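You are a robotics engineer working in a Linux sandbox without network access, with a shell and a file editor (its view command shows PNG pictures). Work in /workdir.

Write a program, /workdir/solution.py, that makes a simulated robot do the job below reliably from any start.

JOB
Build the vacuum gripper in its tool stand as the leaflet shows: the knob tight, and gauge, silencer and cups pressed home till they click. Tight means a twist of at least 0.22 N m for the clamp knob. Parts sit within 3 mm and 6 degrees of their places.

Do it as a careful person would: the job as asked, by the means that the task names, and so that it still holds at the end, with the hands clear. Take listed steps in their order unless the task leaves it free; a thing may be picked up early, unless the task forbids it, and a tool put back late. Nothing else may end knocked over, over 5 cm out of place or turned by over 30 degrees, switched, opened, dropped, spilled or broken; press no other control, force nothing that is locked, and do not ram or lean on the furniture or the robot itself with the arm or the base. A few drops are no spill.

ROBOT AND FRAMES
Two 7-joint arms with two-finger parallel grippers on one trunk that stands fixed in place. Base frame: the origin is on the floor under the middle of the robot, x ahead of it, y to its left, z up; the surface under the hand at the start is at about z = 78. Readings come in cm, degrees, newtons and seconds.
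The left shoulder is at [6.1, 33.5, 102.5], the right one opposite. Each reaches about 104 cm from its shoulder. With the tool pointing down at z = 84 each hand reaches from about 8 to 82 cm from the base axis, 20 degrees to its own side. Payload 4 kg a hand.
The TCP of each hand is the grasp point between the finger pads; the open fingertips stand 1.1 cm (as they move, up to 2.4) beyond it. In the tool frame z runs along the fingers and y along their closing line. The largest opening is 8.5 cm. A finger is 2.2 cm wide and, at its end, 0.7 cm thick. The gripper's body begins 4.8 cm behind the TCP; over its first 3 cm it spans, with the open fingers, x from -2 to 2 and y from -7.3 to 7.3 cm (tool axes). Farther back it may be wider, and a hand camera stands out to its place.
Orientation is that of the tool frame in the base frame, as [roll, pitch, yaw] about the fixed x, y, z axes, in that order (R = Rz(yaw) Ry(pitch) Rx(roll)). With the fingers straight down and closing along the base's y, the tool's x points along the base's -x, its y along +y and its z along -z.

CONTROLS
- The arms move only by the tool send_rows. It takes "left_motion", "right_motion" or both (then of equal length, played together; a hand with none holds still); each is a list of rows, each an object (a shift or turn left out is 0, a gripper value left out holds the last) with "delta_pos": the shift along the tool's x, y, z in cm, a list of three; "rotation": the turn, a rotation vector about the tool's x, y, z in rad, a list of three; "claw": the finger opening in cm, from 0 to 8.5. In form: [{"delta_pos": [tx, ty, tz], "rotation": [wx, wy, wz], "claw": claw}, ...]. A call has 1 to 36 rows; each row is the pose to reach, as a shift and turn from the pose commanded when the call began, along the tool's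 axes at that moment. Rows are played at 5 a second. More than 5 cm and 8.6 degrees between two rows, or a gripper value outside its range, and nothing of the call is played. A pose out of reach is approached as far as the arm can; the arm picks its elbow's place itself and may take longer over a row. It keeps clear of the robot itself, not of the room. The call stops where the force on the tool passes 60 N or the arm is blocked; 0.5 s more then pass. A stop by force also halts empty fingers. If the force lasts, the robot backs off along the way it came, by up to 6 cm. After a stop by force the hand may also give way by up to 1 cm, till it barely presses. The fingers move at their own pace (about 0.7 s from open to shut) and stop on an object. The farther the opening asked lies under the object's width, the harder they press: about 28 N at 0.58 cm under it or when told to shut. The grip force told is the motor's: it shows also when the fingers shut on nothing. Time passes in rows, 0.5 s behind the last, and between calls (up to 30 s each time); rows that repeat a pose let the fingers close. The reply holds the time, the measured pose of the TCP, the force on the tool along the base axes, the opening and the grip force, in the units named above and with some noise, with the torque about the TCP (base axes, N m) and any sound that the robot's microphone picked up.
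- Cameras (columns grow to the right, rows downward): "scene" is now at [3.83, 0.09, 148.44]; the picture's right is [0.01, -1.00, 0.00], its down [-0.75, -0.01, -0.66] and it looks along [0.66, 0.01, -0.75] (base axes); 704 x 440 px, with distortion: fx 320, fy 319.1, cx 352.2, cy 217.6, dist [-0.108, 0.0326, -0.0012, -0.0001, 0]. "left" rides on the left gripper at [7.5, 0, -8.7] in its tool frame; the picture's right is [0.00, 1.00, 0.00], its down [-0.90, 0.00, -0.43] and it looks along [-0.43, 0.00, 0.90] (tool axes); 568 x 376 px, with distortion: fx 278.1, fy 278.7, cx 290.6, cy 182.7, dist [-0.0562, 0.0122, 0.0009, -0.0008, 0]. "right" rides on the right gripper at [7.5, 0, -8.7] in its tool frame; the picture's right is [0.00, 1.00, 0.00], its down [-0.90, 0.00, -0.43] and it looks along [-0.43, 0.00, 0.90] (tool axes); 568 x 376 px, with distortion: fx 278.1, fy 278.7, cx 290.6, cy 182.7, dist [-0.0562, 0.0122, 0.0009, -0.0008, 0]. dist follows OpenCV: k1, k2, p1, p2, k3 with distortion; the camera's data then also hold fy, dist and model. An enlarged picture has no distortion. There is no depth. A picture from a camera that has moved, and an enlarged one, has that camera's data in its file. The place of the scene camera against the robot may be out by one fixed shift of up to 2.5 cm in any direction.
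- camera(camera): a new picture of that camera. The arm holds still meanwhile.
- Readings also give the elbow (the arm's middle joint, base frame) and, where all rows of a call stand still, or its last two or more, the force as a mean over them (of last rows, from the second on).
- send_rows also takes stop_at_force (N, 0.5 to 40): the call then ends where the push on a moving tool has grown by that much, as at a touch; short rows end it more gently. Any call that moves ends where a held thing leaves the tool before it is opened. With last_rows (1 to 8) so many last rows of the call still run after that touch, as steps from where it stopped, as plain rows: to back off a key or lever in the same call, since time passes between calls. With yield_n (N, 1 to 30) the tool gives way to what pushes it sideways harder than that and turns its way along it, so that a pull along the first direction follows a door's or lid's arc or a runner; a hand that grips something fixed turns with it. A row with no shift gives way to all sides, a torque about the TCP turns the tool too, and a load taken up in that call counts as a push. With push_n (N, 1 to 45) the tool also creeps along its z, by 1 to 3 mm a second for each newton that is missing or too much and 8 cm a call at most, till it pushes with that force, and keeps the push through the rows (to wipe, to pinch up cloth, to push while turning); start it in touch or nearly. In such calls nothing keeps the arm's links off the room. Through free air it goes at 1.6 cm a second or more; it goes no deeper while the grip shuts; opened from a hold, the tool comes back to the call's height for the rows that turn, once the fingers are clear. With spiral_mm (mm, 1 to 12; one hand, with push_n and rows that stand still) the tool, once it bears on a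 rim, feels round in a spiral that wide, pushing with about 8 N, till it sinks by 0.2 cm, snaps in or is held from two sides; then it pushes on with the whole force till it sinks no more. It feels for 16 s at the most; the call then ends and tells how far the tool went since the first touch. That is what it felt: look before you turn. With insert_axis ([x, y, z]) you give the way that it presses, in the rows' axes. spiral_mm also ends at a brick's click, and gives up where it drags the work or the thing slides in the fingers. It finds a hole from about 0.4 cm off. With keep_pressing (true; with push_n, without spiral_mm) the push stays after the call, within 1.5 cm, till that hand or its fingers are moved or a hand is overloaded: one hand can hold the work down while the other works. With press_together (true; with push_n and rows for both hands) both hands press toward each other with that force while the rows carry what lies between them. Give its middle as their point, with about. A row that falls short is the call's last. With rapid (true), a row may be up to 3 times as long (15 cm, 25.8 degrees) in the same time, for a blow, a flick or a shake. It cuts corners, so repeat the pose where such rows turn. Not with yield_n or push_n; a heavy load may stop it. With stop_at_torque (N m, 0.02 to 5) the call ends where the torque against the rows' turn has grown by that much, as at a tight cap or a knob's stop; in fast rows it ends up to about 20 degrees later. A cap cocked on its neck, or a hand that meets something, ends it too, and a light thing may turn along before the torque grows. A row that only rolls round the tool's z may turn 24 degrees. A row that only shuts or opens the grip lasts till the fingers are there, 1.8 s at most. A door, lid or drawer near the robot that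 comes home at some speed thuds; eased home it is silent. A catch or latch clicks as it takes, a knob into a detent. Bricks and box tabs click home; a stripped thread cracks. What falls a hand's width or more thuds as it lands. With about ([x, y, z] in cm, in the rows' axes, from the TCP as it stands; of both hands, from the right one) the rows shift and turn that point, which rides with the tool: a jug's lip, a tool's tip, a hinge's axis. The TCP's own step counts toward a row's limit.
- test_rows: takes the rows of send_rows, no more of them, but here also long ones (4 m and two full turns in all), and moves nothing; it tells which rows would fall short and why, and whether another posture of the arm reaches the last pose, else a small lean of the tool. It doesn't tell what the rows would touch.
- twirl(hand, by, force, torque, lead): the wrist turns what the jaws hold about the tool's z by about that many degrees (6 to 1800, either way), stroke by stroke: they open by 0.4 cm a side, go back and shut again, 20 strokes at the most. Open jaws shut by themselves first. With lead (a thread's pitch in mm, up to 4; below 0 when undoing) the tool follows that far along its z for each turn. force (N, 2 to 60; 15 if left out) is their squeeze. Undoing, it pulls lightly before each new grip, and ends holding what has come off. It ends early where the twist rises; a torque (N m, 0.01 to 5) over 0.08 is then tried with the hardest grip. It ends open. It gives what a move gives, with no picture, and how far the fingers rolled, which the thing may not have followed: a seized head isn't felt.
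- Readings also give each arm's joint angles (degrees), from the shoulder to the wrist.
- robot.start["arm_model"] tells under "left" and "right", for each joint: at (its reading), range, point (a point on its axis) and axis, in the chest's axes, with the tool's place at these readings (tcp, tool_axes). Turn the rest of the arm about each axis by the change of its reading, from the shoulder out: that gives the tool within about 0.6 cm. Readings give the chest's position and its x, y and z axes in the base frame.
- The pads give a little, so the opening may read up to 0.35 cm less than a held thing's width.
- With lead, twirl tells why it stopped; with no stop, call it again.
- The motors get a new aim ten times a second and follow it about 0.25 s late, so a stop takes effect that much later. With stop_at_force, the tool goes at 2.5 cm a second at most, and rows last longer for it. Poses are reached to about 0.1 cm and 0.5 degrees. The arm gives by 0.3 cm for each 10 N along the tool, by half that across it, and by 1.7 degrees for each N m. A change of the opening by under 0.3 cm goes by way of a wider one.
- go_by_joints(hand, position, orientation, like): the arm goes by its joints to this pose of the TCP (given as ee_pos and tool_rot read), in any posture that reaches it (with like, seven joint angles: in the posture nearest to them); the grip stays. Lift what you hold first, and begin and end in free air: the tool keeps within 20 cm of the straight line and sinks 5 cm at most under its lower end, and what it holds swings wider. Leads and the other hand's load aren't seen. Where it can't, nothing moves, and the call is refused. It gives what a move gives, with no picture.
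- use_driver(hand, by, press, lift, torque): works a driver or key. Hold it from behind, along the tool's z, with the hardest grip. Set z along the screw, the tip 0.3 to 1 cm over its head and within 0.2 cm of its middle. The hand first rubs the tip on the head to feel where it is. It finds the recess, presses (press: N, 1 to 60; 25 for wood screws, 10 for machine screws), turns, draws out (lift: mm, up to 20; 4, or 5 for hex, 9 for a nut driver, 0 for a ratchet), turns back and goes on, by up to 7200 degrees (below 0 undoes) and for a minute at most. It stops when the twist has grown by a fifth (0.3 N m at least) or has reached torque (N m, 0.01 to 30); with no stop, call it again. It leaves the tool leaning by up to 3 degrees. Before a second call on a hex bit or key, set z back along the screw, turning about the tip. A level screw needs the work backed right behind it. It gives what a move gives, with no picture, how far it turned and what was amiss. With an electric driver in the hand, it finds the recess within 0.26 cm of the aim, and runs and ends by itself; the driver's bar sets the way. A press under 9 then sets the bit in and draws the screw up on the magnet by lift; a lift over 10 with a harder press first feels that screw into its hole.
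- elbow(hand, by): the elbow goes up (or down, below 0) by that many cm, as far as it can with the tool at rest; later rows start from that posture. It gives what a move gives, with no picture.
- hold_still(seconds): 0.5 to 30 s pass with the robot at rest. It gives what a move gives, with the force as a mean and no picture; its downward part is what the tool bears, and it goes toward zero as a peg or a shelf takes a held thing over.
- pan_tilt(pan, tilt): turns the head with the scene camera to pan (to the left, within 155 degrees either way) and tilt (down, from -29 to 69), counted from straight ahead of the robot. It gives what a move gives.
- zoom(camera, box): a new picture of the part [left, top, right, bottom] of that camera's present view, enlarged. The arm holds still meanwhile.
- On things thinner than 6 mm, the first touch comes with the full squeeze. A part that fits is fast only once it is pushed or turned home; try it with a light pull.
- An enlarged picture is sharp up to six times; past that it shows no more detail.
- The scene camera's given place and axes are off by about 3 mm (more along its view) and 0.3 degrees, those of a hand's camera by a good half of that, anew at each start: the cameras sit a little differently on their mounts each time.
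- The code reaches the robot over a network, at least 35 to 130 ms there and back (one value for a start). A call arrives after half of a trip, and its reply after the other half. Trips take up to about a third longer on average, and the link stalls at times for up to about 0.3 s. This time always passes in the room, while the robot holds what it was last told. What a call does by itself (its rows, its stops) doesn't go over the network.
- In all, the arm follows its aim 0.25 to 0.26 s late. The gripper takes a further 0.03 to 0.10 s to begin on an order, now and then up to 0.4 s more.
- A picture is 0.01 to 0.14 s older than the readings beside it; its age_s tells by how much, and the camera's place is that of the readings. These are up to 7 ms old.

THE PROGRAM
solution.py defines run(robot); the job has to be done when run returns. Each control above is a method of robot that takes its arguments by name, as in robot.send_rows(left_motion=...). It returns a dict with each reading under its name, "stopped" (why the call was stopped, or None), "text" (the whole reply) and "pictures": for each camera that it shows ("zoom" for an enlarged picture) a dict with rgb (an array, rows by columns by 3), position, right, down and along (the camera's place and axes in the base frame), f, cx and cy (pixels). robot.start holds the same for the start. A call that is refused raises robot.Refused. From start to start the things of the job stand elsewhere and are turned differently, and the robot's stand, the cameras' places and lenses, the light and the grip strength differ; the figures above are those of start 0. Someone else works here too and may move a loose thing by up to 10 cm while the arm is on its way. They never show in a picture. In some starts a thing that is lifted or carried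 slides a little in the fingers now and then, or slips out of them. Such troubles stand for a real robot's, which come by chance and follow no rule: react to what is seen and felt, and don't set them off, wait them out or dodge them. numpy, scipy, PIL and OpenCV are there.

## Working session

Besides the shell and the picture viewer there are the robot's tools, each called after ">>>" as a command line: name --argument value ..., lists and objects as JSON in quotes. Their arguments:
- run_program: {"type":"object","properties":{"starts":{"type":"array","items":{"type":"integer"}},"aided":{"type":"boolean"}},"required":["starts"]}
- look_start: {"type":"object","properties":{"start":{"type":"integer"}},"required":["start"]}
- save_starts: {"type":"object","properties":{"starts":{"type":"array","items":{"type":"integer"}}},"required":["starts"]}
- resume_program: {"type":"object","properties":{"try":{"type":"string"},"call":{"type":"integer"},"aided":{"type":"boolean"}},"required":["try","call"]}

Start 0 reads:
clock: 0.0
left_ee_pos: [44.43, 11.87, 111.18]
left_tool_rot: [-180.0, 0.0, 180.0]
left_contact_force: [0.2, 0.4, -0.3]
left_moment: [-0.02, -0.01, -0.02]
left_width: 8.5
left_gripper_force: 0.0
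left_joint angles: [12.8, 18.9, -23.6, 73.2, 7.4, 89.4, 144.6]
left_elbow: [19.4, 30.52, 142.68]
right_ee_pos: [51.54, -35.71, 102.03]
right_tool_rot: [-180.0, 0.1, 180.0]
right_contact_force: [-0.8, -0.1, 0.0]
right_moment: [0.0, 0.02, 0.02]
right_width: 8.54
right_gripper_force: 0.0
right_joint angles: [29.7, 26.5, 51.5, 85.9, -21.0, 77.6, -156.7]
right_elbow: [23.05, -24.25, 139.96]
chest position: [0.01, -0.01, 102.45]
chest axes: [[1.0, 0.0, 0.0], [0.0, 1.0, 0.0], [0.0, 0.0, 1.0]]
head pan, tilt: [0.6, 49.0]
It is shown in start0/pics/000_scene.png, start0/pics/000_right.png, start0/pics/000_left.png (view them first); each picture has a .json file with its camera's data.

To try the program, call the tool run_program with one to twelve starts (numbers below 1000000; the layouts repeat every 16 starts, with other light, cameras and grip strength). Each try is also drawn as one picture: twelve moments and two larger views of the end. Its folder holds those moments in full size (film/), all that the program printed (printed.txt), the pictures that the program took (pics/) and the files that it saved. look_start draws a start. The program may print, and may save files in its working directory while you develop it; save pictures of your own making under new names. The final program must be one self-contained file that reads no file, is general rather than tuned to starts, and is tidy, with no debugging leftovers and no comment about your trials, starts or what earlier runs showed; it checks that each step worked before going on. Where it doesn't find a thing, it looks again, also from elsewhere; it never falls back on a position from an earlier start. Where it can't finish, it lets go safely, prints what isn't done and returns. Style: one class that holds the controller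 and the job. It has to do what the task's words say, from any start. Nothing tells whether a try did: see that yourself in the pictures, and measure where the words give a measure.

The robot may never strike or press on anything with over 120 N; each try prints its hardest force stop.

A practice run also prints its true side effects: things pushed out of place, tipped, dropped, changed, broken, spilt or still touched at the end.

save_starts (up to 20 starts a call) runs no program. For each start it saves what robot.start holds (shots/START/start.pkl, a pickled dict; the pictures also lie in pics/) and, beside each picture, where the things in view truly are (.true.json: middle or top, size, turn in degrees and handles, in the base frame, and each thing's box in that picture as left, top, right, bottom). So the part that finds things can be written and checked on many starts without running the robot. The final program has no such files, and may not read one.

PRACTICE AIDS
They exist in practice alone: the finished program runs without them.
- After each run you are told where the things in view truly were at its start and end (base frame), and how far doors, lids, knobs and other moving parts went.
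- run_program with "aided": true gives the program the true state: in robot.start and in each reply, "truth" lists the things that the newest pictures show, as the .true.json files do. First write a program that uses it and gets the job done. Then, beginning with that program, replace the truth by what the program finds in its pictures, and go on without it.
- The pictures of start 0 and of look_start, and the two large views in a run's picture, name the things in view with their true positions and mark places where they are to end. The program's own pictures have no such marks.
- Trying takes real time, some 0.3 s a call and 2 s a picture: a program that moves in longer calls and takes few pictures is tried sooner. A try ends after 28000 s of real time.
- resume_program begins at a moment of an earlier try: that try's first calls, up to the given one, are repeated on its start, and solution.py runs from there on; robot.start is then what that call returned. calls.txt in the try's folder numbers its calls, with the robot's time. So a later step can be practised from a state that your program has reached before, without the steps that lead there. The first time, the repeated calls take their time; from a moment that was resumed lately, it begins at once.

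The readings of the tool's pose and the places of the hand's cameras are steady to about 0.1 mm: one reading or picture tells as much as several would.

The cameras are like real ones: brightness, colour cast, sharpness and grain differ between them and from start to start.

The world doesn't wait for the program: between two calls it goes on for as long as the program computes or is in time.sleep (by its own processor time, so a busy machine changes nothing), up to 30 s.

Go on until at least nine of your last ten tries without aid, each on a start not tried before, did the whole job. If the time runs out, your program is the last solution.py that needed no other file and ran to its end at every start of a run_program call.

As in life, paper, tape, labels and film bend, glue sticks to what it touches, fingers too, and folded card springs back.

```bash
cd /workdir; ls -laR . | head -50; for f in start0/pics/*.json; do echo $f; cat $f; echo; done; nproc; free -g; python3 -V
```

```text
.:
total 16
drwxr-xr-x  4 agent agent 4096 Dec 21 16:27 .
drwxr-xr-x 22 root  root  4096 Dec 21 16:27 ..
drwxr-xr-x  2 agent agent 4096 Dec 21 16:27 pics
drwxr-xr-x  3 agent agent 4096 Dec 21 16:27 start0

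./pics:
total 8
drwxr-xr-x 2 agent agent 4096 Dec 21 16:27 .
drwxr-xr-x 4 agent agent 4096 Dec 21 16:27 ..

./start0:
total 12
drwxr-xr-x 3 agent agent 4096 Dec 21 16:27 .
drwxr-xr-x 4 agent agent 4096 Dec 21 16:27 ..
drwxr-xr-x 2 agent agent 4096 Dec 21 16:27 pics

./start0/pics:
total 1036
drwxr-xr-x 2 agent agent   4096 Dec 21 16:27 .
drwxr-xr-x 3 agent agent   4096 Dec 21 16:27 ..
-rw-r--r-- 1 agent agent    270 Jan  1  1970 000_left.json
-rw-r--r-- 1 agent agent 295176 Jan  1  1970 000_left.png
-rw-r--r-- 1 agent agent    265 Jan  1  1970 000_right.json
-rw-r--r-- 1 agent agent 282464 Jan  1  1970 000_right.png
-rw-r--r-- 1 agent agent    273 Jan  1  1970 000_scene.json
-rw-r--r-- 1 agent agent 458536 Jan  1  1970 000_scene.png
start0/pics/000_left.json
{"position": [36.8, 11.75, 120.0], "right": [0.0006, 1.0, 0.0005], "down": [0.9025, -0.0007, 0.4307], "along": [0.4307, 0.0002, -0.9025], "f": 278.1, "cx": 290.6, "cy": 182.7, "fy": 278.7, "dist": [-0.0562, 0.0122, 0.0009, -0.0008, 0], "model": "radial", "age_s": 0.045}
start0/pics/000_right.json
{"position": [44.14, -35.7, 110.65], "right": [-0.0, 1.0, 0.0003], "down": [0.9019, -0.0, 0.432], "along": [0.432, 0.0003, -0.9019], "f": 278.1, "cx": 290.6, "cy": 182.7, "fy": 278.7, "dist": [-0.0562, 0.0122, 0.0009, -0.0008, 0], "model": "radial", "age_s": 0.043}
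start0/pics/000_scene.json
{"position": [3.83, 0.09, 148.44], "right": [0.0101, -0.9999, 0.0], "down": [-0.7548, -0.0076, -0.6559], "along": [0.6559, 0.0066, -0.7548], "f": 320.0, "cx": 352.2, "cy": 217.6, "fy": 319.1, "dist": [-0.108, 0.0326, -0.0012, -0.0001, 0], "model": "radial", "age_s": 0.038}
2
               total        used        free      shared  buff/cache   available
Mem:               3           0           3           0           0           3
Swap:              0           0           0
Python 3.13.15
```

View /workdir/start0/pics/000_scene.png

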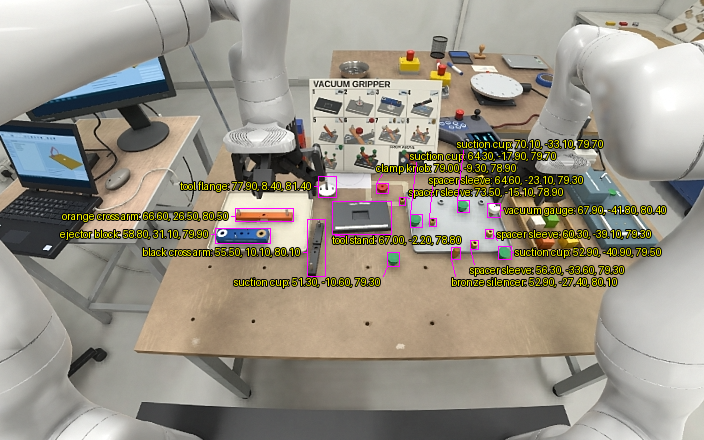

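View /workdir/start0/pics/000_right.png

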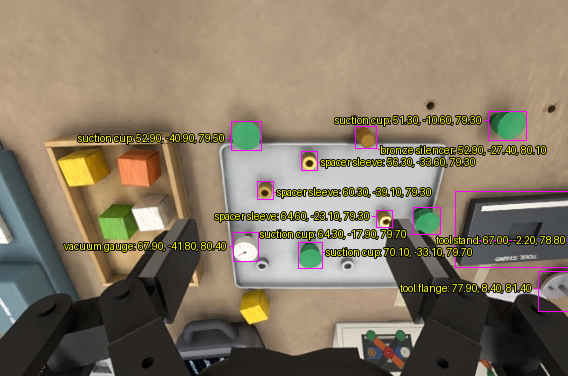

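View /workdir/start0/pics/000_left.png

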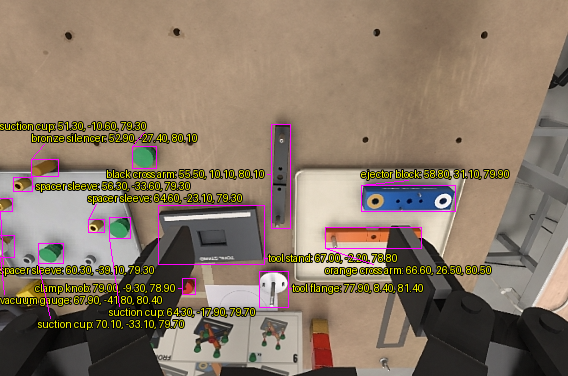

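>>> save_starts --starts '[0,1,2,3,4,5,6,7,8,9,10,11,12,13,14,15]'

```text
shots/0: start.pkl, pics/000_scene.true.json, pics/000_right.true.json, pics/000_left.true.json
shots/1: start.pkl, pics/000_scene.true.json, pics/000_right.true.json, pics/000_left.true.json
shots/2: start.pkl, pics/000_scene.true.json, pics/000_right.true.json, pics/000_left.true.json
shots/3: start.pkl, pics/000_scene.true.json, pics/000_right.true.json, pics/000_left.true.json
shots/4: start.pkl, pics/000_scene.true.json, pics/000_right.true.json, pics/000_left.true.json
shots/5: start.pkl, pics/000_scene.true.json, pics/000_right.true.json, pics/000_left.true.json
shots/6: start.pkl, pics/000_scene.true.json, pics/000_right.true.json, pics/000_left.true.json
shots/7: start.pkl, pics/000_scene.true.json, pics/000_right.true.json, pics/000_left.true.json
shots/8: start.pkl, pics/000_scene.true.json, pics/000_right.true.json, pics/000_left.true.json
shots/9: start.pkl, pics/000_scene.true.json, pics/000_right.true.json, pics/000_left.true.json
shots/10: start.pkl, pics/000_scene.true.json, pics/000_right.true.json, pics/000_left.true.json
shots/11: start.pkl, pics/000_scene.true.json, pics/000_right.true.json, pics/000_left.true.json
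shots/12: start.pkl, pics/000_scene.true.json, pics/000_right.true.json, pics/000_left.true.json
shots/13: start.pkl, pics/000_scene.true.json, pics/000_right.true.json, pics/000_left.true.json
shots/14: start.pkl, pics/000_scene.true.json, pics/000_right.true.json, pics/000_left.true.json
shots/15: start.pkl, pics/000_scene.true.json, pics/000_right.true.json, pics/000_left.true.json
```

```bash
cd /workdir; cat > solution.py <<'EOF'
import numpy as np
from PIL import Image
def run(robot):
    s = robot.start
    for k,v in s.items():
        if k!='pictures': print(k, ':', v)
    print([m for m in dir(robot) if not m.startswith('_')])
    r = robot.zoom(camera='scene', box=[300,70,450,180])
    print(r['text'])
    print({k:(v.shape if k=='rgb' else v) for k,v in r['pictures']['zoom'].items()})
    for box in ([305,75,380,125],[370,75,445,125],[305,115,380,175],[370,115,445,175],[300,170,420,280],[200,180,320,260],[400,170,520,270]):
        robot.zoom(camera='scene', box=box)
EOF
```

```text
(no output)
```

>>> run_program --starts '[0]' --aided true

```text
start 0: the program ran to its end; ended at 1 s after 8 calls; force stops 0; side effects: none; picture: runs/002_start0/film.png
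truly, at the start (base frame, cm): tool stand middle [67.0, -2.2, 78.8], turned -86.0 degrees; tool flange middle [77.9, 8.4, 81.4], turned -88.0 degrees; ejector block middle [58.8, 31.1, 79.9], turned -90.0 degrees; black cross arm middle [55.5, 10.1, 80.1], turned -4.0 degrees; orange cross arm middle [66.6, 26.5, 80.5], turned -90.0 degrees; spacer sleeve middle [73.5, -15.1, 78.9], turned 43.0 degrees; spacer sleeve middle [64.6, -23.1, 79.3], turned -20.0 degrees; spacer sleeve middle [56.3, -33.6, 79.3], turned -44.0 degrees; spacer sleeve middle [60.3, -39.1, 79.3], turned -24.0 degrees; clamp knob middle [79.0, -9.3, 78.9], turned 74.0 degrees; vacuum gauge middle [67.9, -41.8, 80.4], turned -14.0 degrees; bronze silencer middle [52.9, -27.4, 80.1], turned -94.0 degrees; suction cup middle [51.3, -10.6, 79.3], turned 97.0 degrees; suction cup middle [64.3, -17.9, 79.7], turned -109.0 degrees; suction cup middle [70.1, -33.1, 79.7], turned 115.0 degrees; suction cup middle [52.9, -40.9, 79.5], turned -136.0 degrees
truly, at the end (base frame, cm): tool stand middle [67.0, -2.2, 78.8], turned -86.0 degrees; tool flange middle [77.9, 8.4, 81.4], turned -88.0 degrees; ejector block middle [58.8, 31.1, 79.9], turned -90.0 degrees; black cross arm middle [55.5, 10.1, 80.1], turned -4.0 degrees; orange cross arm middle [66.6, 26.5, 80.5], turned -90.0 degrees; spacer sleeve middle [73.5, -15.1, 78.9], turned 43.0 degrees; spacer sleeve middle [64.6, -23.1, 79.3], turned -20.0 degrees; spacer sleeve middle [56.3, -33.6, 79.3], turned -44.0 degrees; spacer sleeve middle [60.3, -39.1, 79.3], turned -24.0 degrees; clamp knob middle [79.0, -9.3, 78.9], turned 74.0 degrees; vacuum gauge middle [67.9, -41.8, 80.4], turned -14.0 degrees; bronze silencer middle [52.9, -27.4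, 80.1], turned -94.0 degrees; suction cup middle [51.3, -10.6, 79.3], turned 97.0 degrees; suction cup middle [64.3, -17.9, 79.7], turned -109.0 degrees; suction cup middle [70.1, -33.1, 79.7], turned 115.0 degrees; suction cup middle [52.9, -40.9, 79.5], turned -136.0 degrees
0, 'foot_top_z': [78.4, 82.3]}, {'name': 'bronze silencer', 'centre': [52.9, -27.4, 80.1], 'size': [1.8, 1.8, 4.2], 'yaw': -94.0, 'tilt': 0, 'foot_top_z': [78.0, 82.1]}, {'name': 'suction cup', 'centre': [51.3, -10.6, 79.3], 'size': [3.3, 3.3, 2.7], 'yaw': 97.0, 'tilt': 0, 'foot_top_z': [78.0, 80.7]}, {'name': 'suction cup', 'centre': [64.3, -17.9, 79.7], 'size': [3.3, 3.3, 2.7], 'yaw': -109.0, 'tilt': 0, 'foot_top_z': [78.4, 81.1]}, {'name': 'suction cup', 'centre': [70.1, -33.1, 79.7], 'size': [3.3, 3.3, 2.7], 'yaw': 115.0, 'tilt': 0, 'foot_top_z': [78.4, 81.1]}, {'name': 'suction cup', 'centre': [52.9, -40.9, 79.5], 'size': [3.3, 3.3, 2.7], 'yaw': -136.0, 'tilt': 9, 'foot_top_z': [77.8, 81.2]}]
arm_model : {'left': {'at': [12.79, 18.87, -23.64, 73.2, 7.45, 89.42, 144.64], 'range': [[-175.0, 175.0], [-126.0, 126.0], [-175.0, 175.0], [2.0, 145.0], [-175.0, 175.0], [-117.0, 117.0], [-175.0, 175.0]], 'point': [[6.0, 33.0, -12.84], [6.12, 33.52, 0.0], [12.89, 32.64, 19.91], [19.16, 30.62, 39.9], [35.8, 18.04, 39.77], [44.42, 11.9, 39.66], [44.42, 11.88, 22.92]], 'axis': [[0.0, 0.0, -1.0], [0.2213, 0.9752, 0.0], [0.3154, -0.0716, 0.9463], [0.5728, 0.8094, -0.1297], [0.8155, -0.5787, -0.0101], [0.5787, 0.8155, 0.0], [0.0, -0.0001, -1.0]], 'slides': [False, False, False, False, False, False, False], 'tcp': [44.42, 11.88, 8.71], 'tool_axes': [[-1.0, 0.0001, 0.0], [0.0001, 1.0, -0.0001], [0.0, -0.0001, -1.0]]}, 'right': {'at': [29.72, 26.53, 51.51, 85.88, -20.97, 77.63, -156.65], 'range': [[-175.0, 175.0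], [-126.0, 126.0], [-175.0, 175.0], [2.0, 145.0], [-175.0, 175.0], [-117.0, 117.0], [-175.0, 175.0]], 'point': [[6.0, -33.0, -12.84], [6.27, -33.47, 0.0], [14.74, -29.36, 18.82], [23.1, -24.14, 37.42], [41.99, -31.63, 32.76], [51.5, -35.72, 30.51], [51.53, -35.71, 13.76]], 'axis': [[0.0, 0.0, 1.0], [-0.4957, 0.8685, 0.0], [-0.3879, -0.2214, -0.8947], [0.2997, 0.8877, -0.3496], [-0.8972, 0.3868, 0.213], [0.3959, 0.9183, 0.0001], [-0.0012, 0.0004, 1.0]], 'slides': [False, False, False, False, False, False, False], 'tcp': [51.54, -35.71, -0.44], 'tool_axes': [[-1.0, -0.0004, -0.0012], [-0.0004, 1.0, -0.0004], [0.0012, -0.0004, -1.0]]}}
['Refused', 'start']
3.85 times; it has an f, cx and cy of its own
{'position': array([3.8300e+00, 9.0000e-02, 1.4844e+02]), 'right': array([ 0.0101, -0.9999,  0.    ]), 'down': array([-0.7548, -0.0076, -0.6559]), 'along': array([ 0.6559,  0.0066, -0.7548]), 'f': 1231.3, 'cx': 260.6, 'cy': 587.0, 'age_s': 0.029, 'rgb': (442, 704, 3)}
```

```bash
cd /workdir; ls -R runs | head -60; cat runs/002_start0/printed.txt | head -30 | cut -c1-3000; cat runs/002_start0/calls.txt; cat shots/0/pics/000_scene.true.json; ls shots/0/pics
```

```text
runs:
002_start0

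runs/002_start0:
calls.txt
film
film.png
pics
printed.txt
solution.py

runs/002_start0/film:
00_0s.png
01_0s.png
02_0s.png
03_0s.png
04_0s.png
05_0s.png
06_1s.png
07_1s.png
08_1s.png
09_1s.png
10_1s.png
11_1s.png

runs/002_start0/pics:
000_left.json
000_left.png
000_right.json
000_right.png
000_scene.json
000_scene.png
001_zoom.json
001_zoom.png
002_zoom.json
002_zoom.png
003_zoom.json
003_zoom.png
004_zoom.json
004_zoom.png
005_zoom.json
005_zoom.png
006_zoom.json
006_zoom.png
007_zoom.json
007_zoom.png
008_zoom.json
008_zoom.png
stopped : None
text : clock: 0.0
left_ee_pos: [44.43, 11.87, 111.18]
left_tool_rot: [-180.0, 0.0, 180.0]
left_contact_force: [0.2, 0.4, -0.3]
left_moment: [-0.02, -0.01, -0.02]
left_width: 8.5
left_gripper_force: 0.0
left_joint angles: [12.8, 18.9, -23.6, 73.2, 7.4, 89.4, 144.6]
left_elbow: [19.4, 30.52, 142.68]
right_ee_pos: [51.54, -35.71, 102.03]
right_tool_rot: [-180.0, 0.1, 180.0]
right_contact_force: [-0.8, -0.1, 0.0]
right_moment: [0.0, 0.02, 0.02]
right_width: 8.54
right_gripper_force: 0.0
right_joint angles: [29.7, 26.5, 51.5, 85.9, -21.0, 77.6, -156.7]
right_elbow: [23.05, -24.25, 139.96]
chest position: [0.01, -0.01, 102.45]
chest axes: [[1.0, 0.0, 0.0], [0.0, 1.0, 0.0], [0.0, 0.0, 1.0]]
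head pan, tilt: [0.6, 49.0]
clock : 0.0
left_ee_pos : [44.43, 11.87, 111.18]
left_tool_rot : [-180.0, 0.0, 180.0]
left_contact_force : [0.2, 0.4, -0.3]
left_moment : [-0.02, -0.01, -0.02]
left_width : 8.5
left_gripper_force : 0.0
left_joint angles : [12.8, 18.9, -23.6, 73.2, 7.4, 89.4, 144.6]
left_elbow : [19.4, 30.52, 142.68]
1 0.1 s zoom
2 0.2 s zoom
3 0.2 s zoom
4 0.3 s zoom
5 0.4 s zoom
6 0.5 s zoom
7 0.6 s zoom
8 0.6 s zoom
{"time_s": 0.0, "things": [{"name": "tool stand", "centre": [67.0, -2.2, 78.8], "size": [17.0, 11.0, 1.6], "yaw": -86.0, "tilt": 0, "foot_top_z": [78.0, 79.6], "box": [332, 201, 391, 234]}, {"name": "tool flange", "centre": [77.9, 8.4, 81.4], "size": [5.6, 5.6, 6.8], "yaw": -88.0, "tilt": 0, "foot_top_z": [78.0, 84.8], "box": [318, 176, 336, 197]}, {"name": "ejector block", "centre": [58.8, 31.1, 79.9], "size": [14.4, 3.4, 3.1], "yaw": -90.0, "tilt": 0, "foot_top_z": [78.4, 81.5], "box": [215, 228, 270, 243]}, {"name": "black cross arm", "centre": [55.5, 10.1, 80.1], "size": [17.0, 2.2, 4.2], "yaw": -4.0, "tilt": 0, "foot_top_z": [78.0, 82.2], "box": [307, 219, 325, 276]}, {"name": "orange cross arm", "centre": [66.6, 26.5, 80.5], "size": [17.0, 2.2, 4.2], "yaw": -90.0, "tilt": 0, "foot_top_z": [78.4, 82.6], "box": [235, 208, 293, 221]}, {"name": "spacer sleeve", "centre": [73.5, -15.1, 78.9], "size": [1.8, 1.7, 1.8], "yaw": 43.0, "tilt": 0, "foot_top_z": [78.0, 79.8], "box": [399, 197, 405, 205]}, {"name": "spacer sleeve", "centre": [64.6, -23.1, 79.3], "size": [1.8, 1.7, 1.8], "yaw": -20.0, "tilt": 0, "foot_top_z": [78.4, 80.2], "box": [429, 218, 436, 226]}, {"name": "spacer sleeve", "centre": [56.3, -33.6, 79.3], "size": [1.8, 1.7, 1.8], "yaw": -44.0, "tilt": 0, "foot_top_z": [78.4, 80.2], "box": [470, 240, 478, 249]}, {"name": "spacer sleeve",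 "centre": [60.3, -39.1, 79.3], "size": [1.8, 1.7, 1.8], "yaw": -24.0, "tilt": 0, "foot_top_z": [78.4, 80.2], "box": [485, 229, 493, 238]}, {"name": "clamp knob", "centre": [79.0, -9.3, 78.9], "size": [3.4, 3.2, 1.9], "yaw": 74.0, "tilt": 0, "foot_top_z": [78.0, 79.9], "box": [376, 183, 388, 193]}, {"name": "vacuum gauge", "centre": [67.9, -41.8, 80.4], "size": [3.2, 3.2, 4.0], "yaw": -14.0, "tilt": 0, "foot_top_z": [78.4, 82.3], "box": [487, 203, 500, 217]}, {"name": "bronze silencer", "centre": [52.9, -27.4, 80.1], "size": [1.8, 1.8, 4.2], "yaw": -94.0, "tilt": 0, "foot_top_z": [78.0, 82.1], "box": [451, 247, 460, 259]}, {"name": "suction cup", "centre": [51.3, -10.6, 79.3], "size": [3.3, 3.3, 2.7], "yaw": 97.0, "tilt": 0, "foot_top_z": [78.0, 80.7], "box": [387, 252, 399, 266]}, {"name": "suction cup", "centre": [64.3, -17.9, 79.7], "size": [3.3, 3.3, 2.7], "yaw": -109.0, "tilt": 0, "foot_top_z": [78.4, 81.1], "box": [410, 214, 422, 227]}, {"name": "suction cup", "centre": [70.1, -33.1, 79.7], "size": [3.3, 3.3, 2.7], "yaw": 115.0, "tilt": 0, "foot_top_z": [78.4, 81.1], "box": [457, 200, 469, 212]}, {"name": "suction cup", "centre": [52.9, -40.9, 79.5], "size": [3.3, 3.3, 2.7], "yaw": -136.0, "tilt": 9, "foot_top_z": [77.8, 81.2], "box": [498, 246, 511, 259]}]}000_left.json
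000_left.png
000_left.true.json
000_right.json
000_right.png
000_right.true.json
000_scene.json
000_scene.png
000_scene.true.json
```

View /workdir/runs/002_start0/pics/001_zoom.png

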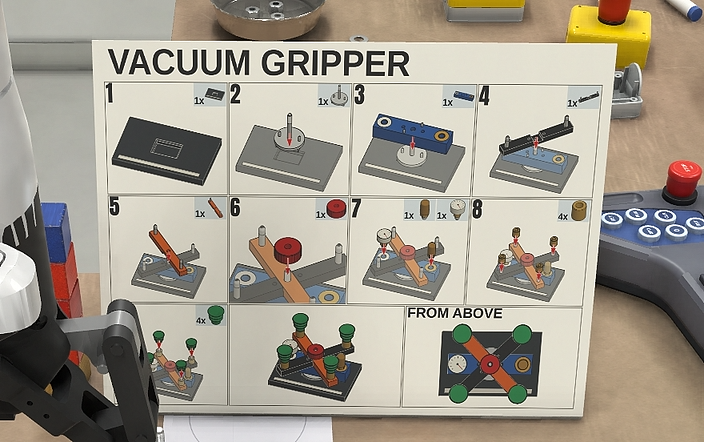

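View /workdir/runs/002_start0/pics/006_zoom.png

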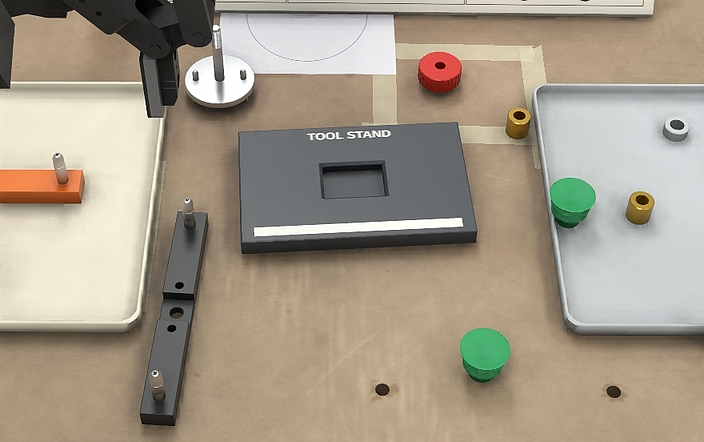

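View /workdir/runs/002_start0/film.png

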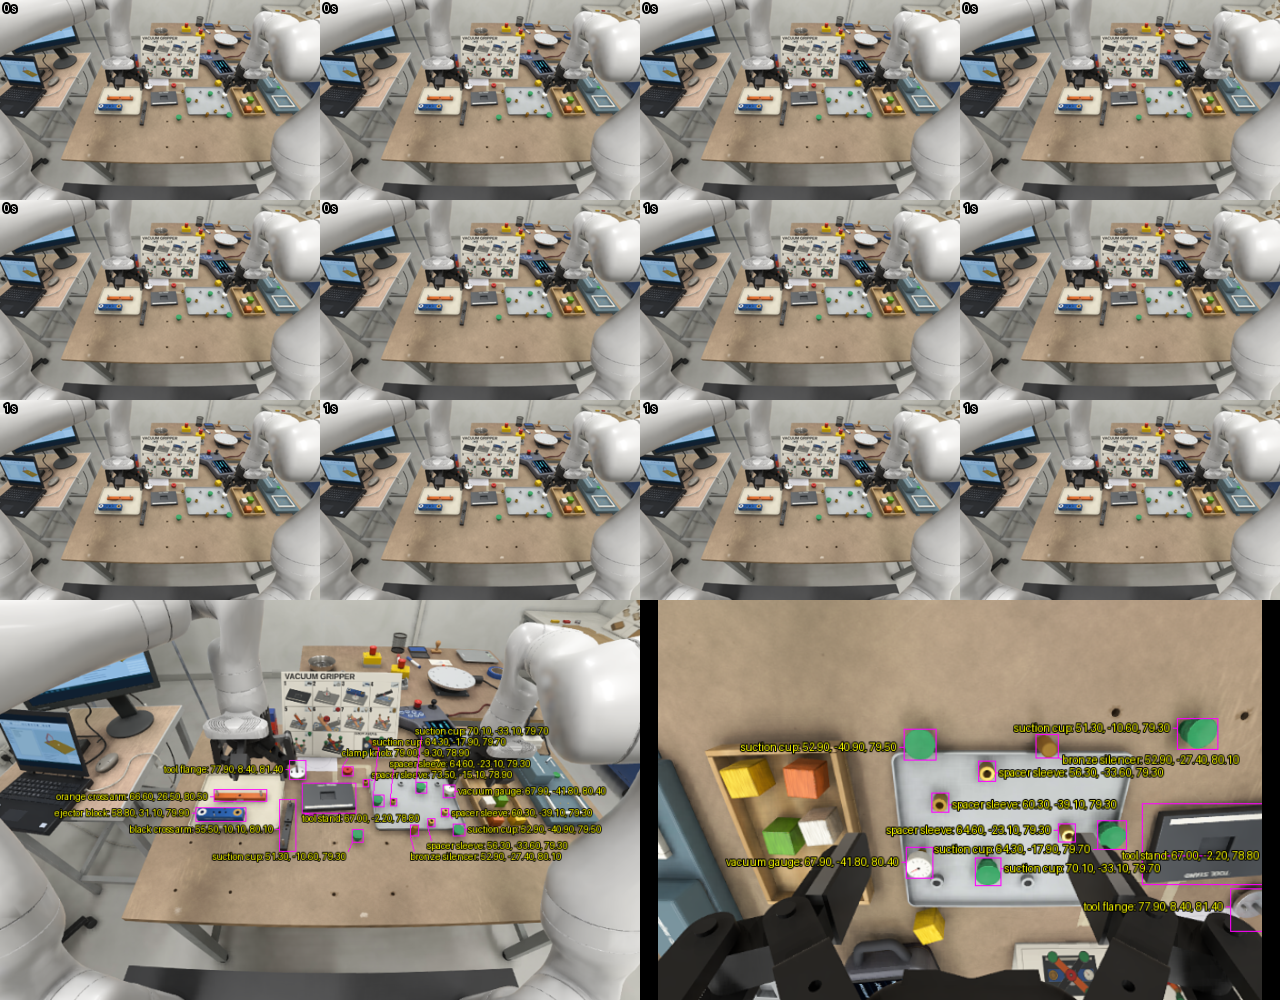

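View /workdir/runs/002_start0/pics/002_zoom.png

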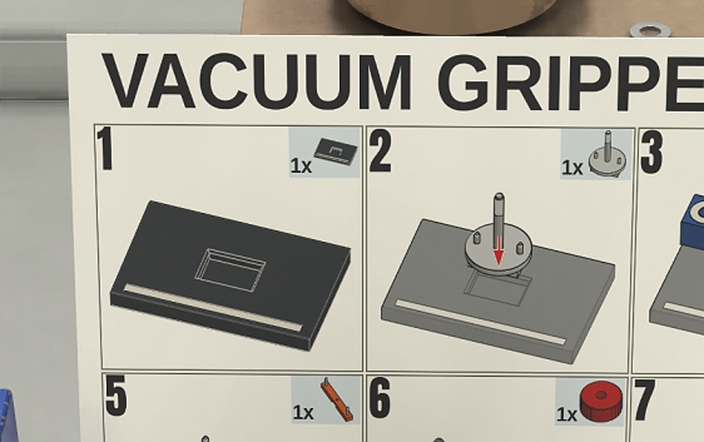

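View /workdir/runs/002_start0/pics/003_zoom.png

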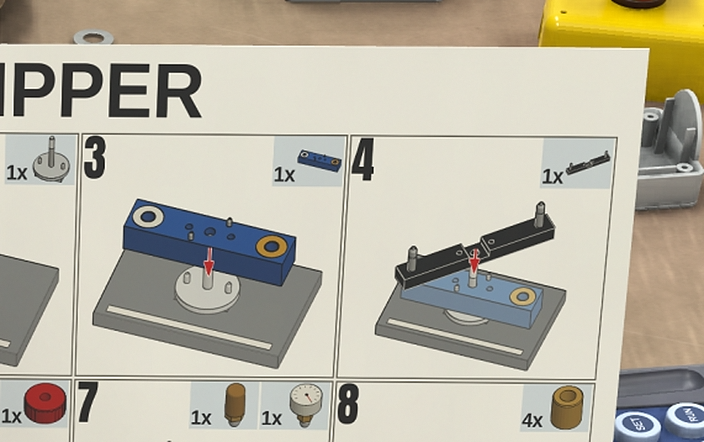

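View /workdir/runs/002_start0/pics/004_zoom.png

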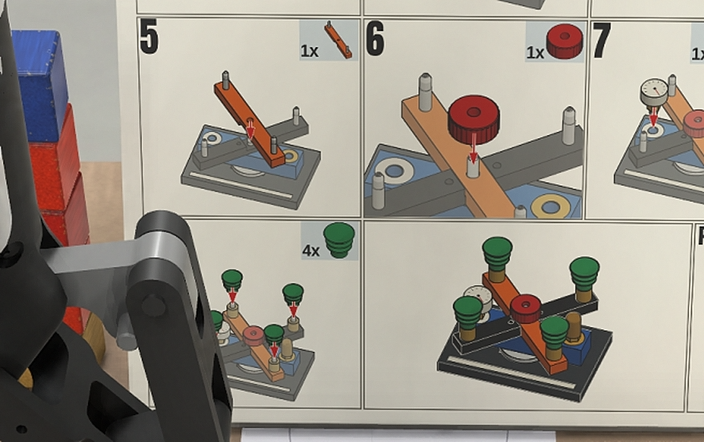

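View /workdir/runs/002_start0/pics/005_zoom.png

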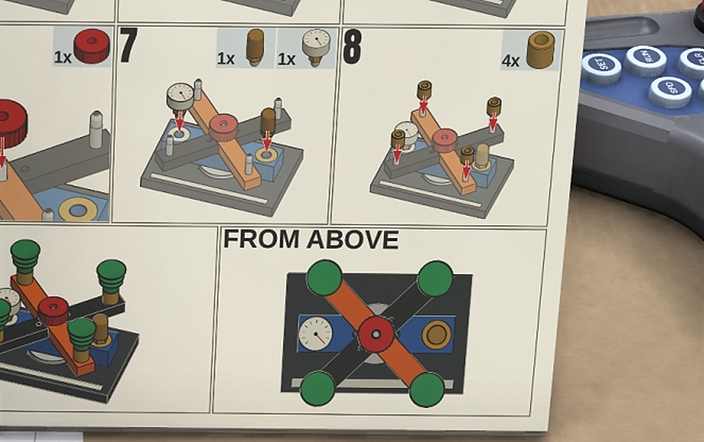

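View /workdir/runs/002_start0/pics/007_zoom.png

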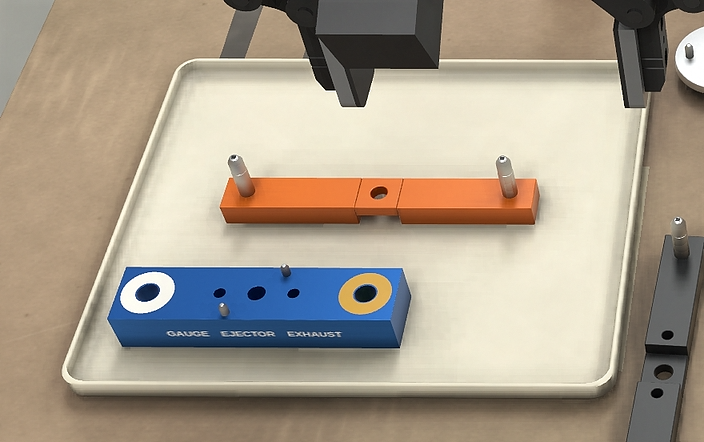

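View /workdir/runs/002_start0/pics/008_zoom.png

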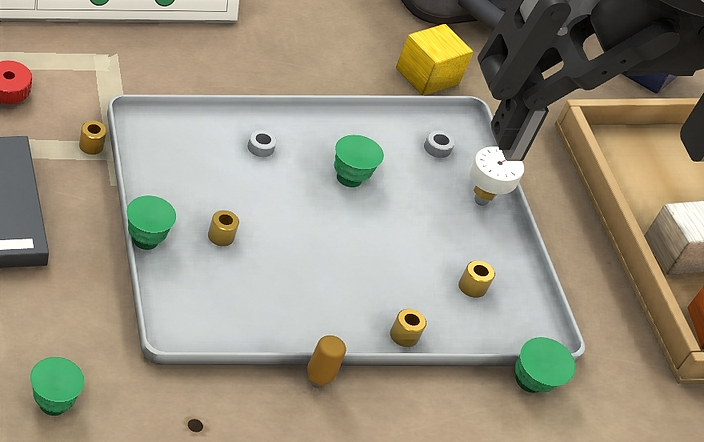

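```bash
cd /workdir; cat > mont.py <<'EOF'
import sys, numpy as np
from PIL import Image, ImageDraw
def montage(ims, cols, out, labels=None, scale=1):
    ims=[Image.fromarray(i) if isinstance(i,np.ndarray) else (Image.open(i).convert('RGB') if isinstance(i,str) else i) for i in ims]
    if scale!=1: ims=[i.resize((int(i.width*scale),int(i.height*scale)),Image.LANCZOS) for i in ims]
    w=max(i.width for i in ims);h=max(i.height for i in ims)
    rows=(len(ims)+cols-1)//cols
    M=Image.new('RGB',(w*cols,h*rows))
    d=ImageDraw.Draw(M)
    for k,i in enumerate(ims):
        M.paste(i,((k%cols)*w,(k//cols)*h))
        if labels: d.text(((k%cols)*w+3,(k//cols)*h+3),str(labels[k]),fill=(255,0,255))
    M.save(out)
if __name__=='__main__':
    montage(sys.argv[4:],int(sys.argv[2]),sys.argv[1],[a.split('/')[-1] for a in sys.argv[4:]],float(sys.argv[3]))
EOF
python3 - <<'EOF'
import pickle, json, numpy as np
from mont import montage
ims=[]
for s in range(16):
    st=pickle.load(open(f'shots/{s}/start.pkl','rb'))
    ims.append(st['pictures']['scene']['rgb'])
    print(s, st['left_ee_pos'], st['left_tool_rot'], st['right_ee_pos'], st['right_tool_rot'], st['head pan, tilt'], st['chest position'], st['pictures']['scene']['position'], st['pictures']['scene']['f'],st['pictures']['left']['f'])
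    t=json.load(open(f'shots/{s}/pics/000_scene.true.json'))['things']
    print('    ', '; '.join(f"{x['name'].split()[-1] if 'arm' not in x['name'] else x['name'].split()[0]} {x['centre']} {x['yaw']:.0f}"+(f" T{x['tilt']}" if x['tilt'] else '') for x in t))
montage(ims[:6],2,'pics/m0.png',range(6))
montage(ims[6:12],2,'pics/m1.png',range(6,12))
montage(ims[12:],2,'pics/m2.png',range(12,16))
print(st.keys()); print({k:v for k,v in st['pictures']['left'].items() if k!='rgb'})
EOF
```

```text
0 [44.43, 11.87, 111.18] [-180.0, 0.0, 180.0] [51.54, -35.71, 102.03] [-180.0, 0.1, 180.0] [0.6, 49.0] [0.01, -0.01, 102.45] [3.8300e+00 9.0000e-02 1.4844e+02] 320.0 278.1
     stand [67.0, -2.2, 78.8] -86; flange [77.9, 8.4, 81.4] -88; block [58.8, 31.1, 79.9] -90; black [55.5, 10.1, 80.1] -4; orange [66.6, 26.5, 80.5] -90; sleeve [73.5, -15.1, 78.9] 43; sleeve [64.6, -23.1, 79.3] -20; sleeve [56.3, -33.6, 79.3] -44; sleeve [60.3, -39.1, 79.3] -24; knob [79.0, -9.3, 78.9] 74; gauge [67.9, -41.8, 80.4] -14; silencer [52.9, -27.4, 80.1] -94; cup [51.3, -10.6, 79.3] 97; cup [64.3, -17.9, 79.7] -109; cup [70.1, -33.1, 79.7] 115; cup [52.9, -40.9, 79.5] -136 T9
1 [44.03, 13.29, 111.24] [180.0, 0.0, 180.0] [48.38, -24.74, 105.21] [180.0, 0.1, -180.0] [-7.8, 53.8] [0.01, 0.02, 102.48] [  3.13  -1.19 147.69] 345.6 278.1
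     stand [56.6, -2.3, 78.8] -94; flange [68.8, 9.2, 81.4] -174; block [47.6, 22.7, 79.9] -79; black [44.3, 11.1, 80.1] 179; orange [59.9, 23.5, 80.5] 134; sleeve [66.2, -1.6, 78.9] 42; sleeve [74.1, -13.0, 78.9] 124; sleeve [47.9, -30.9, 79.3] -60; sleeve [45.3, -41.7, 79.3] -151; knob [41.3, -12.9, 78.9] -74; gauge [63.2, -31.8, 80.4] -24; silencer [67.2, -5.7, 80.1] -106; cup [46.8, 5.3, 79.3] -162; cup [57.5, -32.5, 79.7] -8; cup [65.9, -15.4, 79.5] -48 T9; cup [48.7, -22.7, 79.7] -87
2 [48.79, 23.92, 106.85] [180.0, 0.0, -180.0] [41.64, -19.53, 109.15] [180.0, 0.0, -180.0] [10.8, 48.5] [0.01, -0.01, 102.48] [  3.73   1.77 148.52] 333.7 278.1
     stand [66.3, 8.0, 78.8] -90; flange [55.1, 7.4, 81.4] -40; block [58.8, 41.1, 79.9] -90; black [81.1, 28.3, 80.1] -75; orange [67.3, 25.8, 80.5] 4; sleeve [77.0, 15.9, 78.9] -114; sleeve [60.3, -22.2, 79.3] -71; sleeve [57.9, -9.0, 79.3] 126; sleeve [55.5, -30.8, 79.3] -174; knob [56.2, -2.2, 78.9] 76; gauge [53.2, -18.2, 80.0] 129; silencer [80.7, -0.7, 80.1] -61; cup [52.8, 16.1, 79.3] -67; cup [77.3, 9.2, 79.3] 109; cup [71.5, -23.7, 79.7] -105; cup [52.9, -11.2, 79.5] 176 T9
3 [43.37, 15.28, 111.77] [-180.0, 0.2, 180.0] [50.19, -20.83, 103.63] [180.0, 0.0, -180.0] [-1.5, 48.4] [0.01, -0.01, 102.47] [  3.9   -0.25 148.54] 345.8 278.1
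     stand [64.4, -2.7, 78.8] -99; flange [84.1, 25.9, 81.4] -23; block [53.6, 32.7, 79.9] -99; black [68.3, 26.5, 80.5] -90; orange [61.6, 26.5, 80.5] -90; sleeve [66.0, -31.8, 79.3] -30; sleeve [50.8, 2.2, 78.9] -5; sleeve [52.5, -25.3, 79.3] 47; sleeve [55.7, -43.2, 79.3] -50; knob [50.9, 7.5, 78.9] 146; gauge [71.2, -22.1, 80.4] -54; silencer [65.4, -19.2, 80.5] 158; cup [71.1, -27.8, 79.7] -89; cup [50.5, -32.9, 79.7] 25; cup [59.6, -27.6, 79.7] -17; cup [66.2, -42.1, 79.7] 170
4 [45.51, 6.51, 107.85] [180.0, 0.0, 180.0] [45.0, -30.51, 110.44] [180.0, 0.0, -180.0] [-7.6, 48.4] [-0.02, -0.01, 102.49] [  3.82  -1.26 148.54] 374.8 278.1
     stand [66.5, -3.0, 78.8] 9; flange [83.4, 17.0, 81.4] 1; block [58.8, 26.1, 79.9] -90; black [52.3, -4.0, 80.1] 97; orange [69.1, 13.9, 80.5] -142; sleeve [64.7, -25.9, 79.3] 90; sleeve [65.3, -14.4, 78.9] 73; sleeve [52.9, -31.7, 78.9] -133; sleeve [75.9, -26.6, 79.3] -65; knob [58.5, -13.7, 78.9] 140; gauge [65.0, -39.7, 80.4] -55; silencer [56.7, -37.1, 80.5] -99; cup [79.8, -6.3, 79.4] 101 T1; cup [77.3, -16.9, 79.3] 117; cup [63.3, -31.5, 79.7] 154; cup [62.4, -46.4, 79.7] -122
5 [44.55, 11.44, 111.46] [180.0, 0.0, 180.0] [48.74, -24.08, 106.36] [-180.0, 0.1, -180.0] [-1.1, 49.8] [0.01, 0.0, 102.48] [  3.73  -0.18 148.3 ] 318.1 278.1
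     stand [61.3, -2.5, 78.8] -91; flange [48.6, -4.6, 81.4] 82; block [57.1, 29.4, 79.9] 92; black [75.2, 8.7, 80.1] -124 T1; orange [66.6, 25.4, 80.5] 64; sleeve [46.5, 4.7, 78.9] -173; sleeve [49.9, -11.4, 78.9] 33; sleeve [68.8, -32.1, 79.3] -105; sleeve [56.3, -37.7, 79.3] -8; knob [76.7, -22.5, 78.9] 15; gauge [51.8, -29.2, 80.4] -155; silencer [46.0, -25.0, 80.1] 65; cup [71.2, -3.1, 79.3] 131; cup [69.7, -15.4, 79.5] 28 T9; cup [67.5, -37.0, 79.7] -155; cup [59.4, -27.0, 79.7] -42
6 [41.08, 20.68, 109.53] [-180.0, 0.0, -180.0] [41.73, -19.36, 110.93] [179.9, 0.1, -180.0] [7.1, 49.1] [-0.0, 0.01, 102.48] [  3.75   1.17 148.43] 341.0 278.1
     stand [62.9, 2.7, 78.8] -89; flange [51.1, 3.3, 81.4] -24; block [51.1, 36.4, 79.9] 90; black [77.9, 32.8, 80.1] 110; orange [70.8, 14.7, 80.1] -1; sleeve [46.6, -8.0, 78.9] 180; sleeve [62.5, -8.6, 78.9] 72; sleeve [57.3, -35.9, 79.3] -44; sleeve [50.5, -33.6, 79.3] -40; knob [72.3, 5.5, 78.9] 89; gauge [58.4, -23.1, 80.4] 96; silencer [51.4, -4.3, 80.1] -123; cup [76.2, -18.6, 79.3] -43; cup [77.1, -3.7, 79.3] 159; cup [58.3, -14.0, 79.7] -71; cup [69.3, -29.6, 79.7] -30
7 [52.29, 14.87, 103.68] [180.0, 0.1, 180.0] [42.9, -16.57, 108.0] [180.0, 0.0, 180.0] [2.3, 48.5] [-0.01, 0.01, 102.47] [  3.89   0.38 148.52] 381.8 278.1
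     stand [64.7, -1.7, 78.8] -103; flange [77.4, 13.6, 81.4] 61; block [52.1, 30.5, 79.9] -91; black [66.5, 25.6, 80.5] -91; orange [58.1, 24.2, 80.5] 86; sleeve [75.7, -21.8, 78.9] -89; sleeve [77.8, -13.1, 78.9] 176; sleeve [51.8, -38.4, 79.3] 15; sleeve [51.7, -23.1, 79.3] 8; knob [53.6, -11.1, 78.9] -169; gauge [68.3, -34.3, 80.4] -11; silencer [76.1, -2.1, 80.1] 108; cup [49.7, 3.3, 79.3] 17; cup [66.0, -17.9, 79.7] 98; cup [53.8, -30.2, 79.7] 43; cup [58.1, -21.9, 79.7] -131
8 [43.04, 16.16, 107.47] [180.0, 0.0, -180.0] [49.91, -21.53, 103.36] [179.9, 0.1, -180.0] [0.3, 49.9] [-0.01, -0.01, 102.48] [3.720e+00 5.000e-02 1.483e+02] 354.2 278.1
     stand [58.9, 1.6, 78.8] 25; flange [54.8, 17.3, 81.8] -90; block [55.1, 29.8, 79.9] -110; black [68.3, 26.5, 80.5] -90; orange [61.6, 26.5, 80.5] -90; sleeve [62.2, -29.3, 79.3] -149; sleeve [48.2, -10.0, 78.9] -51; sleeve [50.6, -42.1, 79.3] 91; sleeve [60.9, -34.3, 79.3] 98; knob [74.5, 3.7, 79.0] 176 T1; gauge [67.0, -22.4, 80.4] 103; silencer [57.1, -29.2, 80.5] 103; cup [64.3, -12.4, 79.3] 128; cup [78.5, -20.0, 79.3] -42; cup [66.1, -34.8, 79.7] -127; cup [71.2, -29.2, 79.7] 101
9 [47.67, 26.11, 104.64] [180.0, 0.0, -180.0] [43.88, -13.71, 107.34] [-180.0, 0.0, -180.0] [11.9, 46.6] [-0.01, -0.01, 102.49] [  3.91   2.01 148.84] 408.7 278.1
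     stand [69.7, 9.8, 78.8] 88; flange [80.1, 31.1, 81.7] 21 T6; block [58.1, 44.7, 79.9] 104; black [73.3, 40.1, 80.5] -92; orange [66.6, 40.3, 80.5] -92; sleeve [79.8, 6.1, 78.9] -121; sleeve [55.5, 22.3, 78.9] -96; sleeve [70.5, -21.5, 79.3] 20; sleeve [61.0, -7.6, 79.3] 78; knob [81.7, -4.7, 78.9] -9; gauge [75.7, -24.7, 80.4] -94; silencer [68.7, -5.3, 79.3] -180 T91; cup [53.0, 13.7, 79.3] 24; cup [59.8, 7.2, 79.3] 80; cup [65.5, -22.5, 79.7] 41; cup [72.6, -17.2, 79.7] -173
10 [42.42, 17.72, 108.74] [-180.0, 0.0, -180.0] [49.88, -21.55, 102.89] [-180.0, 0.0, 180.0] [5.4, 50.3] [-0.0, 0.01, 102.47] [  3.63   0.87 148.23] 299.8 278.1
     stand [69.0, 6.4, 78.8] 98; flange [47.9, 15.2, 81.4] 43; block [58.8, 36.1, 79.9] -90; black [73.3, 31.5, 80.5] -90; orange [66.6, 31.5, 80.5] -90; sleeve [76.3, -26.3, 79.3] 150; sleeve [51.3, -12.4, 78.9] 134; sleeve [60.6, -34.6, 79.3] -149; sleeve [52.9, -29.1, 78.9] -47; knob [57.7, 0.1, 78.9] 33; gauge [68.5, -24.5, 80.4] 119; silencer [62.8, -16.6, 80.5] -26; cup [64.9, -6.9, 79.3] -41; cup [54.9, -7.3, 79.3] -169; cup [73.0, -15.3, 79.7] 42; cup [61.1, -27.3, 79.7] -168
11 [43.86, 13.85, 110.49] [180.0, 0.0, -180.0] [47.51, -26.46, 103.05] [180.0, 0.0, -180.0] [6.6, 49.8] [-0.0, -0.01, 102.48] [  3.67   1.08 148.3 ] 355.5 278.1
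     stand [56.3, 6.8, 78.8] 74; flange [69.8, 14.0, 81.4] 177; block [49.8, 40.6, 79.9] -90; black [74.8, 31.8, 80.1] -90; orange [57.6, 36.0, 80.5] -90; sleeve [46.9, -5.7, 78.9] -146; sleeve [61.4, -9.4, 79.3] -70; sleeve [57.7, -5.5, 78.9] 145; sleeve [56.7, -21.3, 79.3] -146; knob [76.5, -2.0, 78.9] -177; gauge [67.9, -26.4, 80.4] -70; silencer [61.2, -17.4, 80.5] -91; cup [55.5, -12.2, 79.7] -25; cup [70.8, -8.4, 79.7] 13; cup [52.2, -24.5, 79.7] -167; cup [63.1, -33.1, 79.7] 174
12 [42.8, 16.86, 111.71] [-180.0, 0.0, 180.0] [42.51, -17.58, 110.95] [-180.0, 0.0, 180.0] [6.7, 48.2] [-0.0, -0.0, 102.49] [  3.86   1.11 148.58] 322.3 278.1
     stand [68.0, 10.3, 78.8] 87; flange [53.4, 10.7, 81.4] -168; block [58.8, 41.1, 79.9] -90; black [83.0, 36.1, 80.1] 120; orange [66.6, 36.5, 80.5] -90; sleeve [60.8, -4.0, 78.9] 68; sleeve [52.7, -14.9, 78.9] -125; sleeve [72.4, -7.9, 79.3] -25; sleeve [59.5, -32.8, 79.3] -27; knob [55.1, -1.7, 78.9] 55; gauge [73.2, -23.7, 80.4] -17; silencer [70.2, -14.8, 80.5] 57; cup [52.6, -21.6, 79.3] -94; cup [77.3, 0.7, 79.3] -3; cup [74.5, -14.6, 79.7] -95; cup [63.3, -18.1, 79.7] 34
13 [50.35, 20.42, 104.29] [-180.0, 0.0, -180.0] [40.05, -22.64, 112.81] [-180.0, 0.1, 180.0] [0.9, 49.7] [0.0, -0.01, 102.48] [3.7500e+00 1.4000e-01 1.4833e+02] 343.0 278.1
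     stand [61.8, 6.0, 78.8] -92; flange [74.4, 13.0, 81.4] 92; block [53.8, 36.1, 79.9] -90; black [66.4, 31.5, 80.5] -89; orange [61.6, 31.5, 80.5] -90; sleeve [52.7, 6.3, 78.9] -14; sleeve [53.4, -18.8, 79.3] 12; sleeve [59.5, -17.9, 79.3] 58; sleeve [61.8, -31.5, 79.3] -69; knob [48.9, -0.3, 78.9] 62; gauge [47.0, -35.5, 79.2] -161 T65; silencer [46.6, -7.1, 80.1] -84; cup [69.4, -18.1, 79.7] -168; cup [77.7, 0.7, 79.4] 112; cup [59.6, -25.6, 79.7] -117; cup [69.1, -27.0, 79.7] -38
14 [41.45, 19.9, 112.52] [180.0, 0.0, 180.0] [43.85, -13.83, 112.35] [180.0, 0.0, 180.0] [13.3, 53.1] [-0.01, -0.01, 102.47] [  3.07   2.06 147.79] 338.9 278.1
     stand [59.0, 10.9, 78.8] 46; flange [47.4, 29.3, 81.8] -157; block [46.8, 44.8, 79.9] -83; black [71.9, 19.2, 80.1] -87; orange [60.3, 38.9, 80.5] 98; sleeve [42.4, -9.0, 78.9] 167; sleeve [43.1, 1.4, 78.9] -110; sleeve [64.9, -23.8, 79.3] -20; sleeve [60.2, -7.3, 79.3] 175; knob [50.3, -4.1, 79.3] -105; gauge [53.1, -18.6, 80.4] 2; silencer [55.7, -8.1, 80.5] 106; cup [58.4, -2.9, 79.7] 96; cup [41.7, 6.5, 79.3] -163; cup [64.7, -17.9, 79.7] -57; cup [53.1, -26.3, 79.7] 37
15 [44.89, 10.02, 109.22] [-180.0, 0.0, 180.0] [43.13, -33.11, 109.92] [180.0, 0.1, 179.9] [-3.1, 52.4] [-0.02, 0.02, 102.49] [  3.38  -0.48 147.89] 321.0 278.1
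     stand [62.1, -0.4, 78.8] -92; flange [54.8, 17.3, 81.8] -90; block [53.8, 31.1, 79.9] -90; black [46.3, 3.5, 80.1] -59; orange [77.3, 27.6, 80.1] -78; sleeve [46.4, -13.5, 78.9] -50; sleeve [65.5, -32.7, 79.3] 5; sleeve [67.9, -23.5, 79.3] -153; sleeve [48.0, -35.8, 78.9] -130; knob [71.7, 5.2, 78.9] 136; gauge [71.4, -34.3, 80.4] -109; silencer [63.3, -12.6, 80.1] -29; cup [58.9, -31.7, 79.7] -68; cup [73.1, -15.6, 79.5] -34 T9; cup [56.2, -38.8, 79.7] -141; cup [63.0, -41.2, 79.7] -160
dict_keys(['stopped', 'text', 'clock', 'left_ee_pos', 'left_tool_rot', 'left_contact_force', 'left_moment', 'left_width', 'left_gripper_force', 'left_joint angles', 'left_elbow', 'right_ee_pos', 'right_tool_rot', 'right_contact_force', 'right_moment', 'right_width', 'right_gripper_force', 'right_joint angles', 'right_elbow', 'chest position', 'chest axes', 'head pan, tilt', 'pictures', 'arm_model'])
{'position': array([ 37.26,  10.06, 117.98]), 'right': array([-0.0016,  1.    ,  0.0023]), 'down': array([9.026e-01, 5.000e-04, 4.307e-01]), 'along': array([ 0.4307,  0.0027, -0.9026]), 'f': 278.1, 'cx': 290.6, 'cy': 182.7, 'fy': 278.7, 'dist': array([-0.0562,  0.0122,  0.0009, -0.0008,  0.    ]), 'model': 'radial', 'age_s': 0.036}
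```

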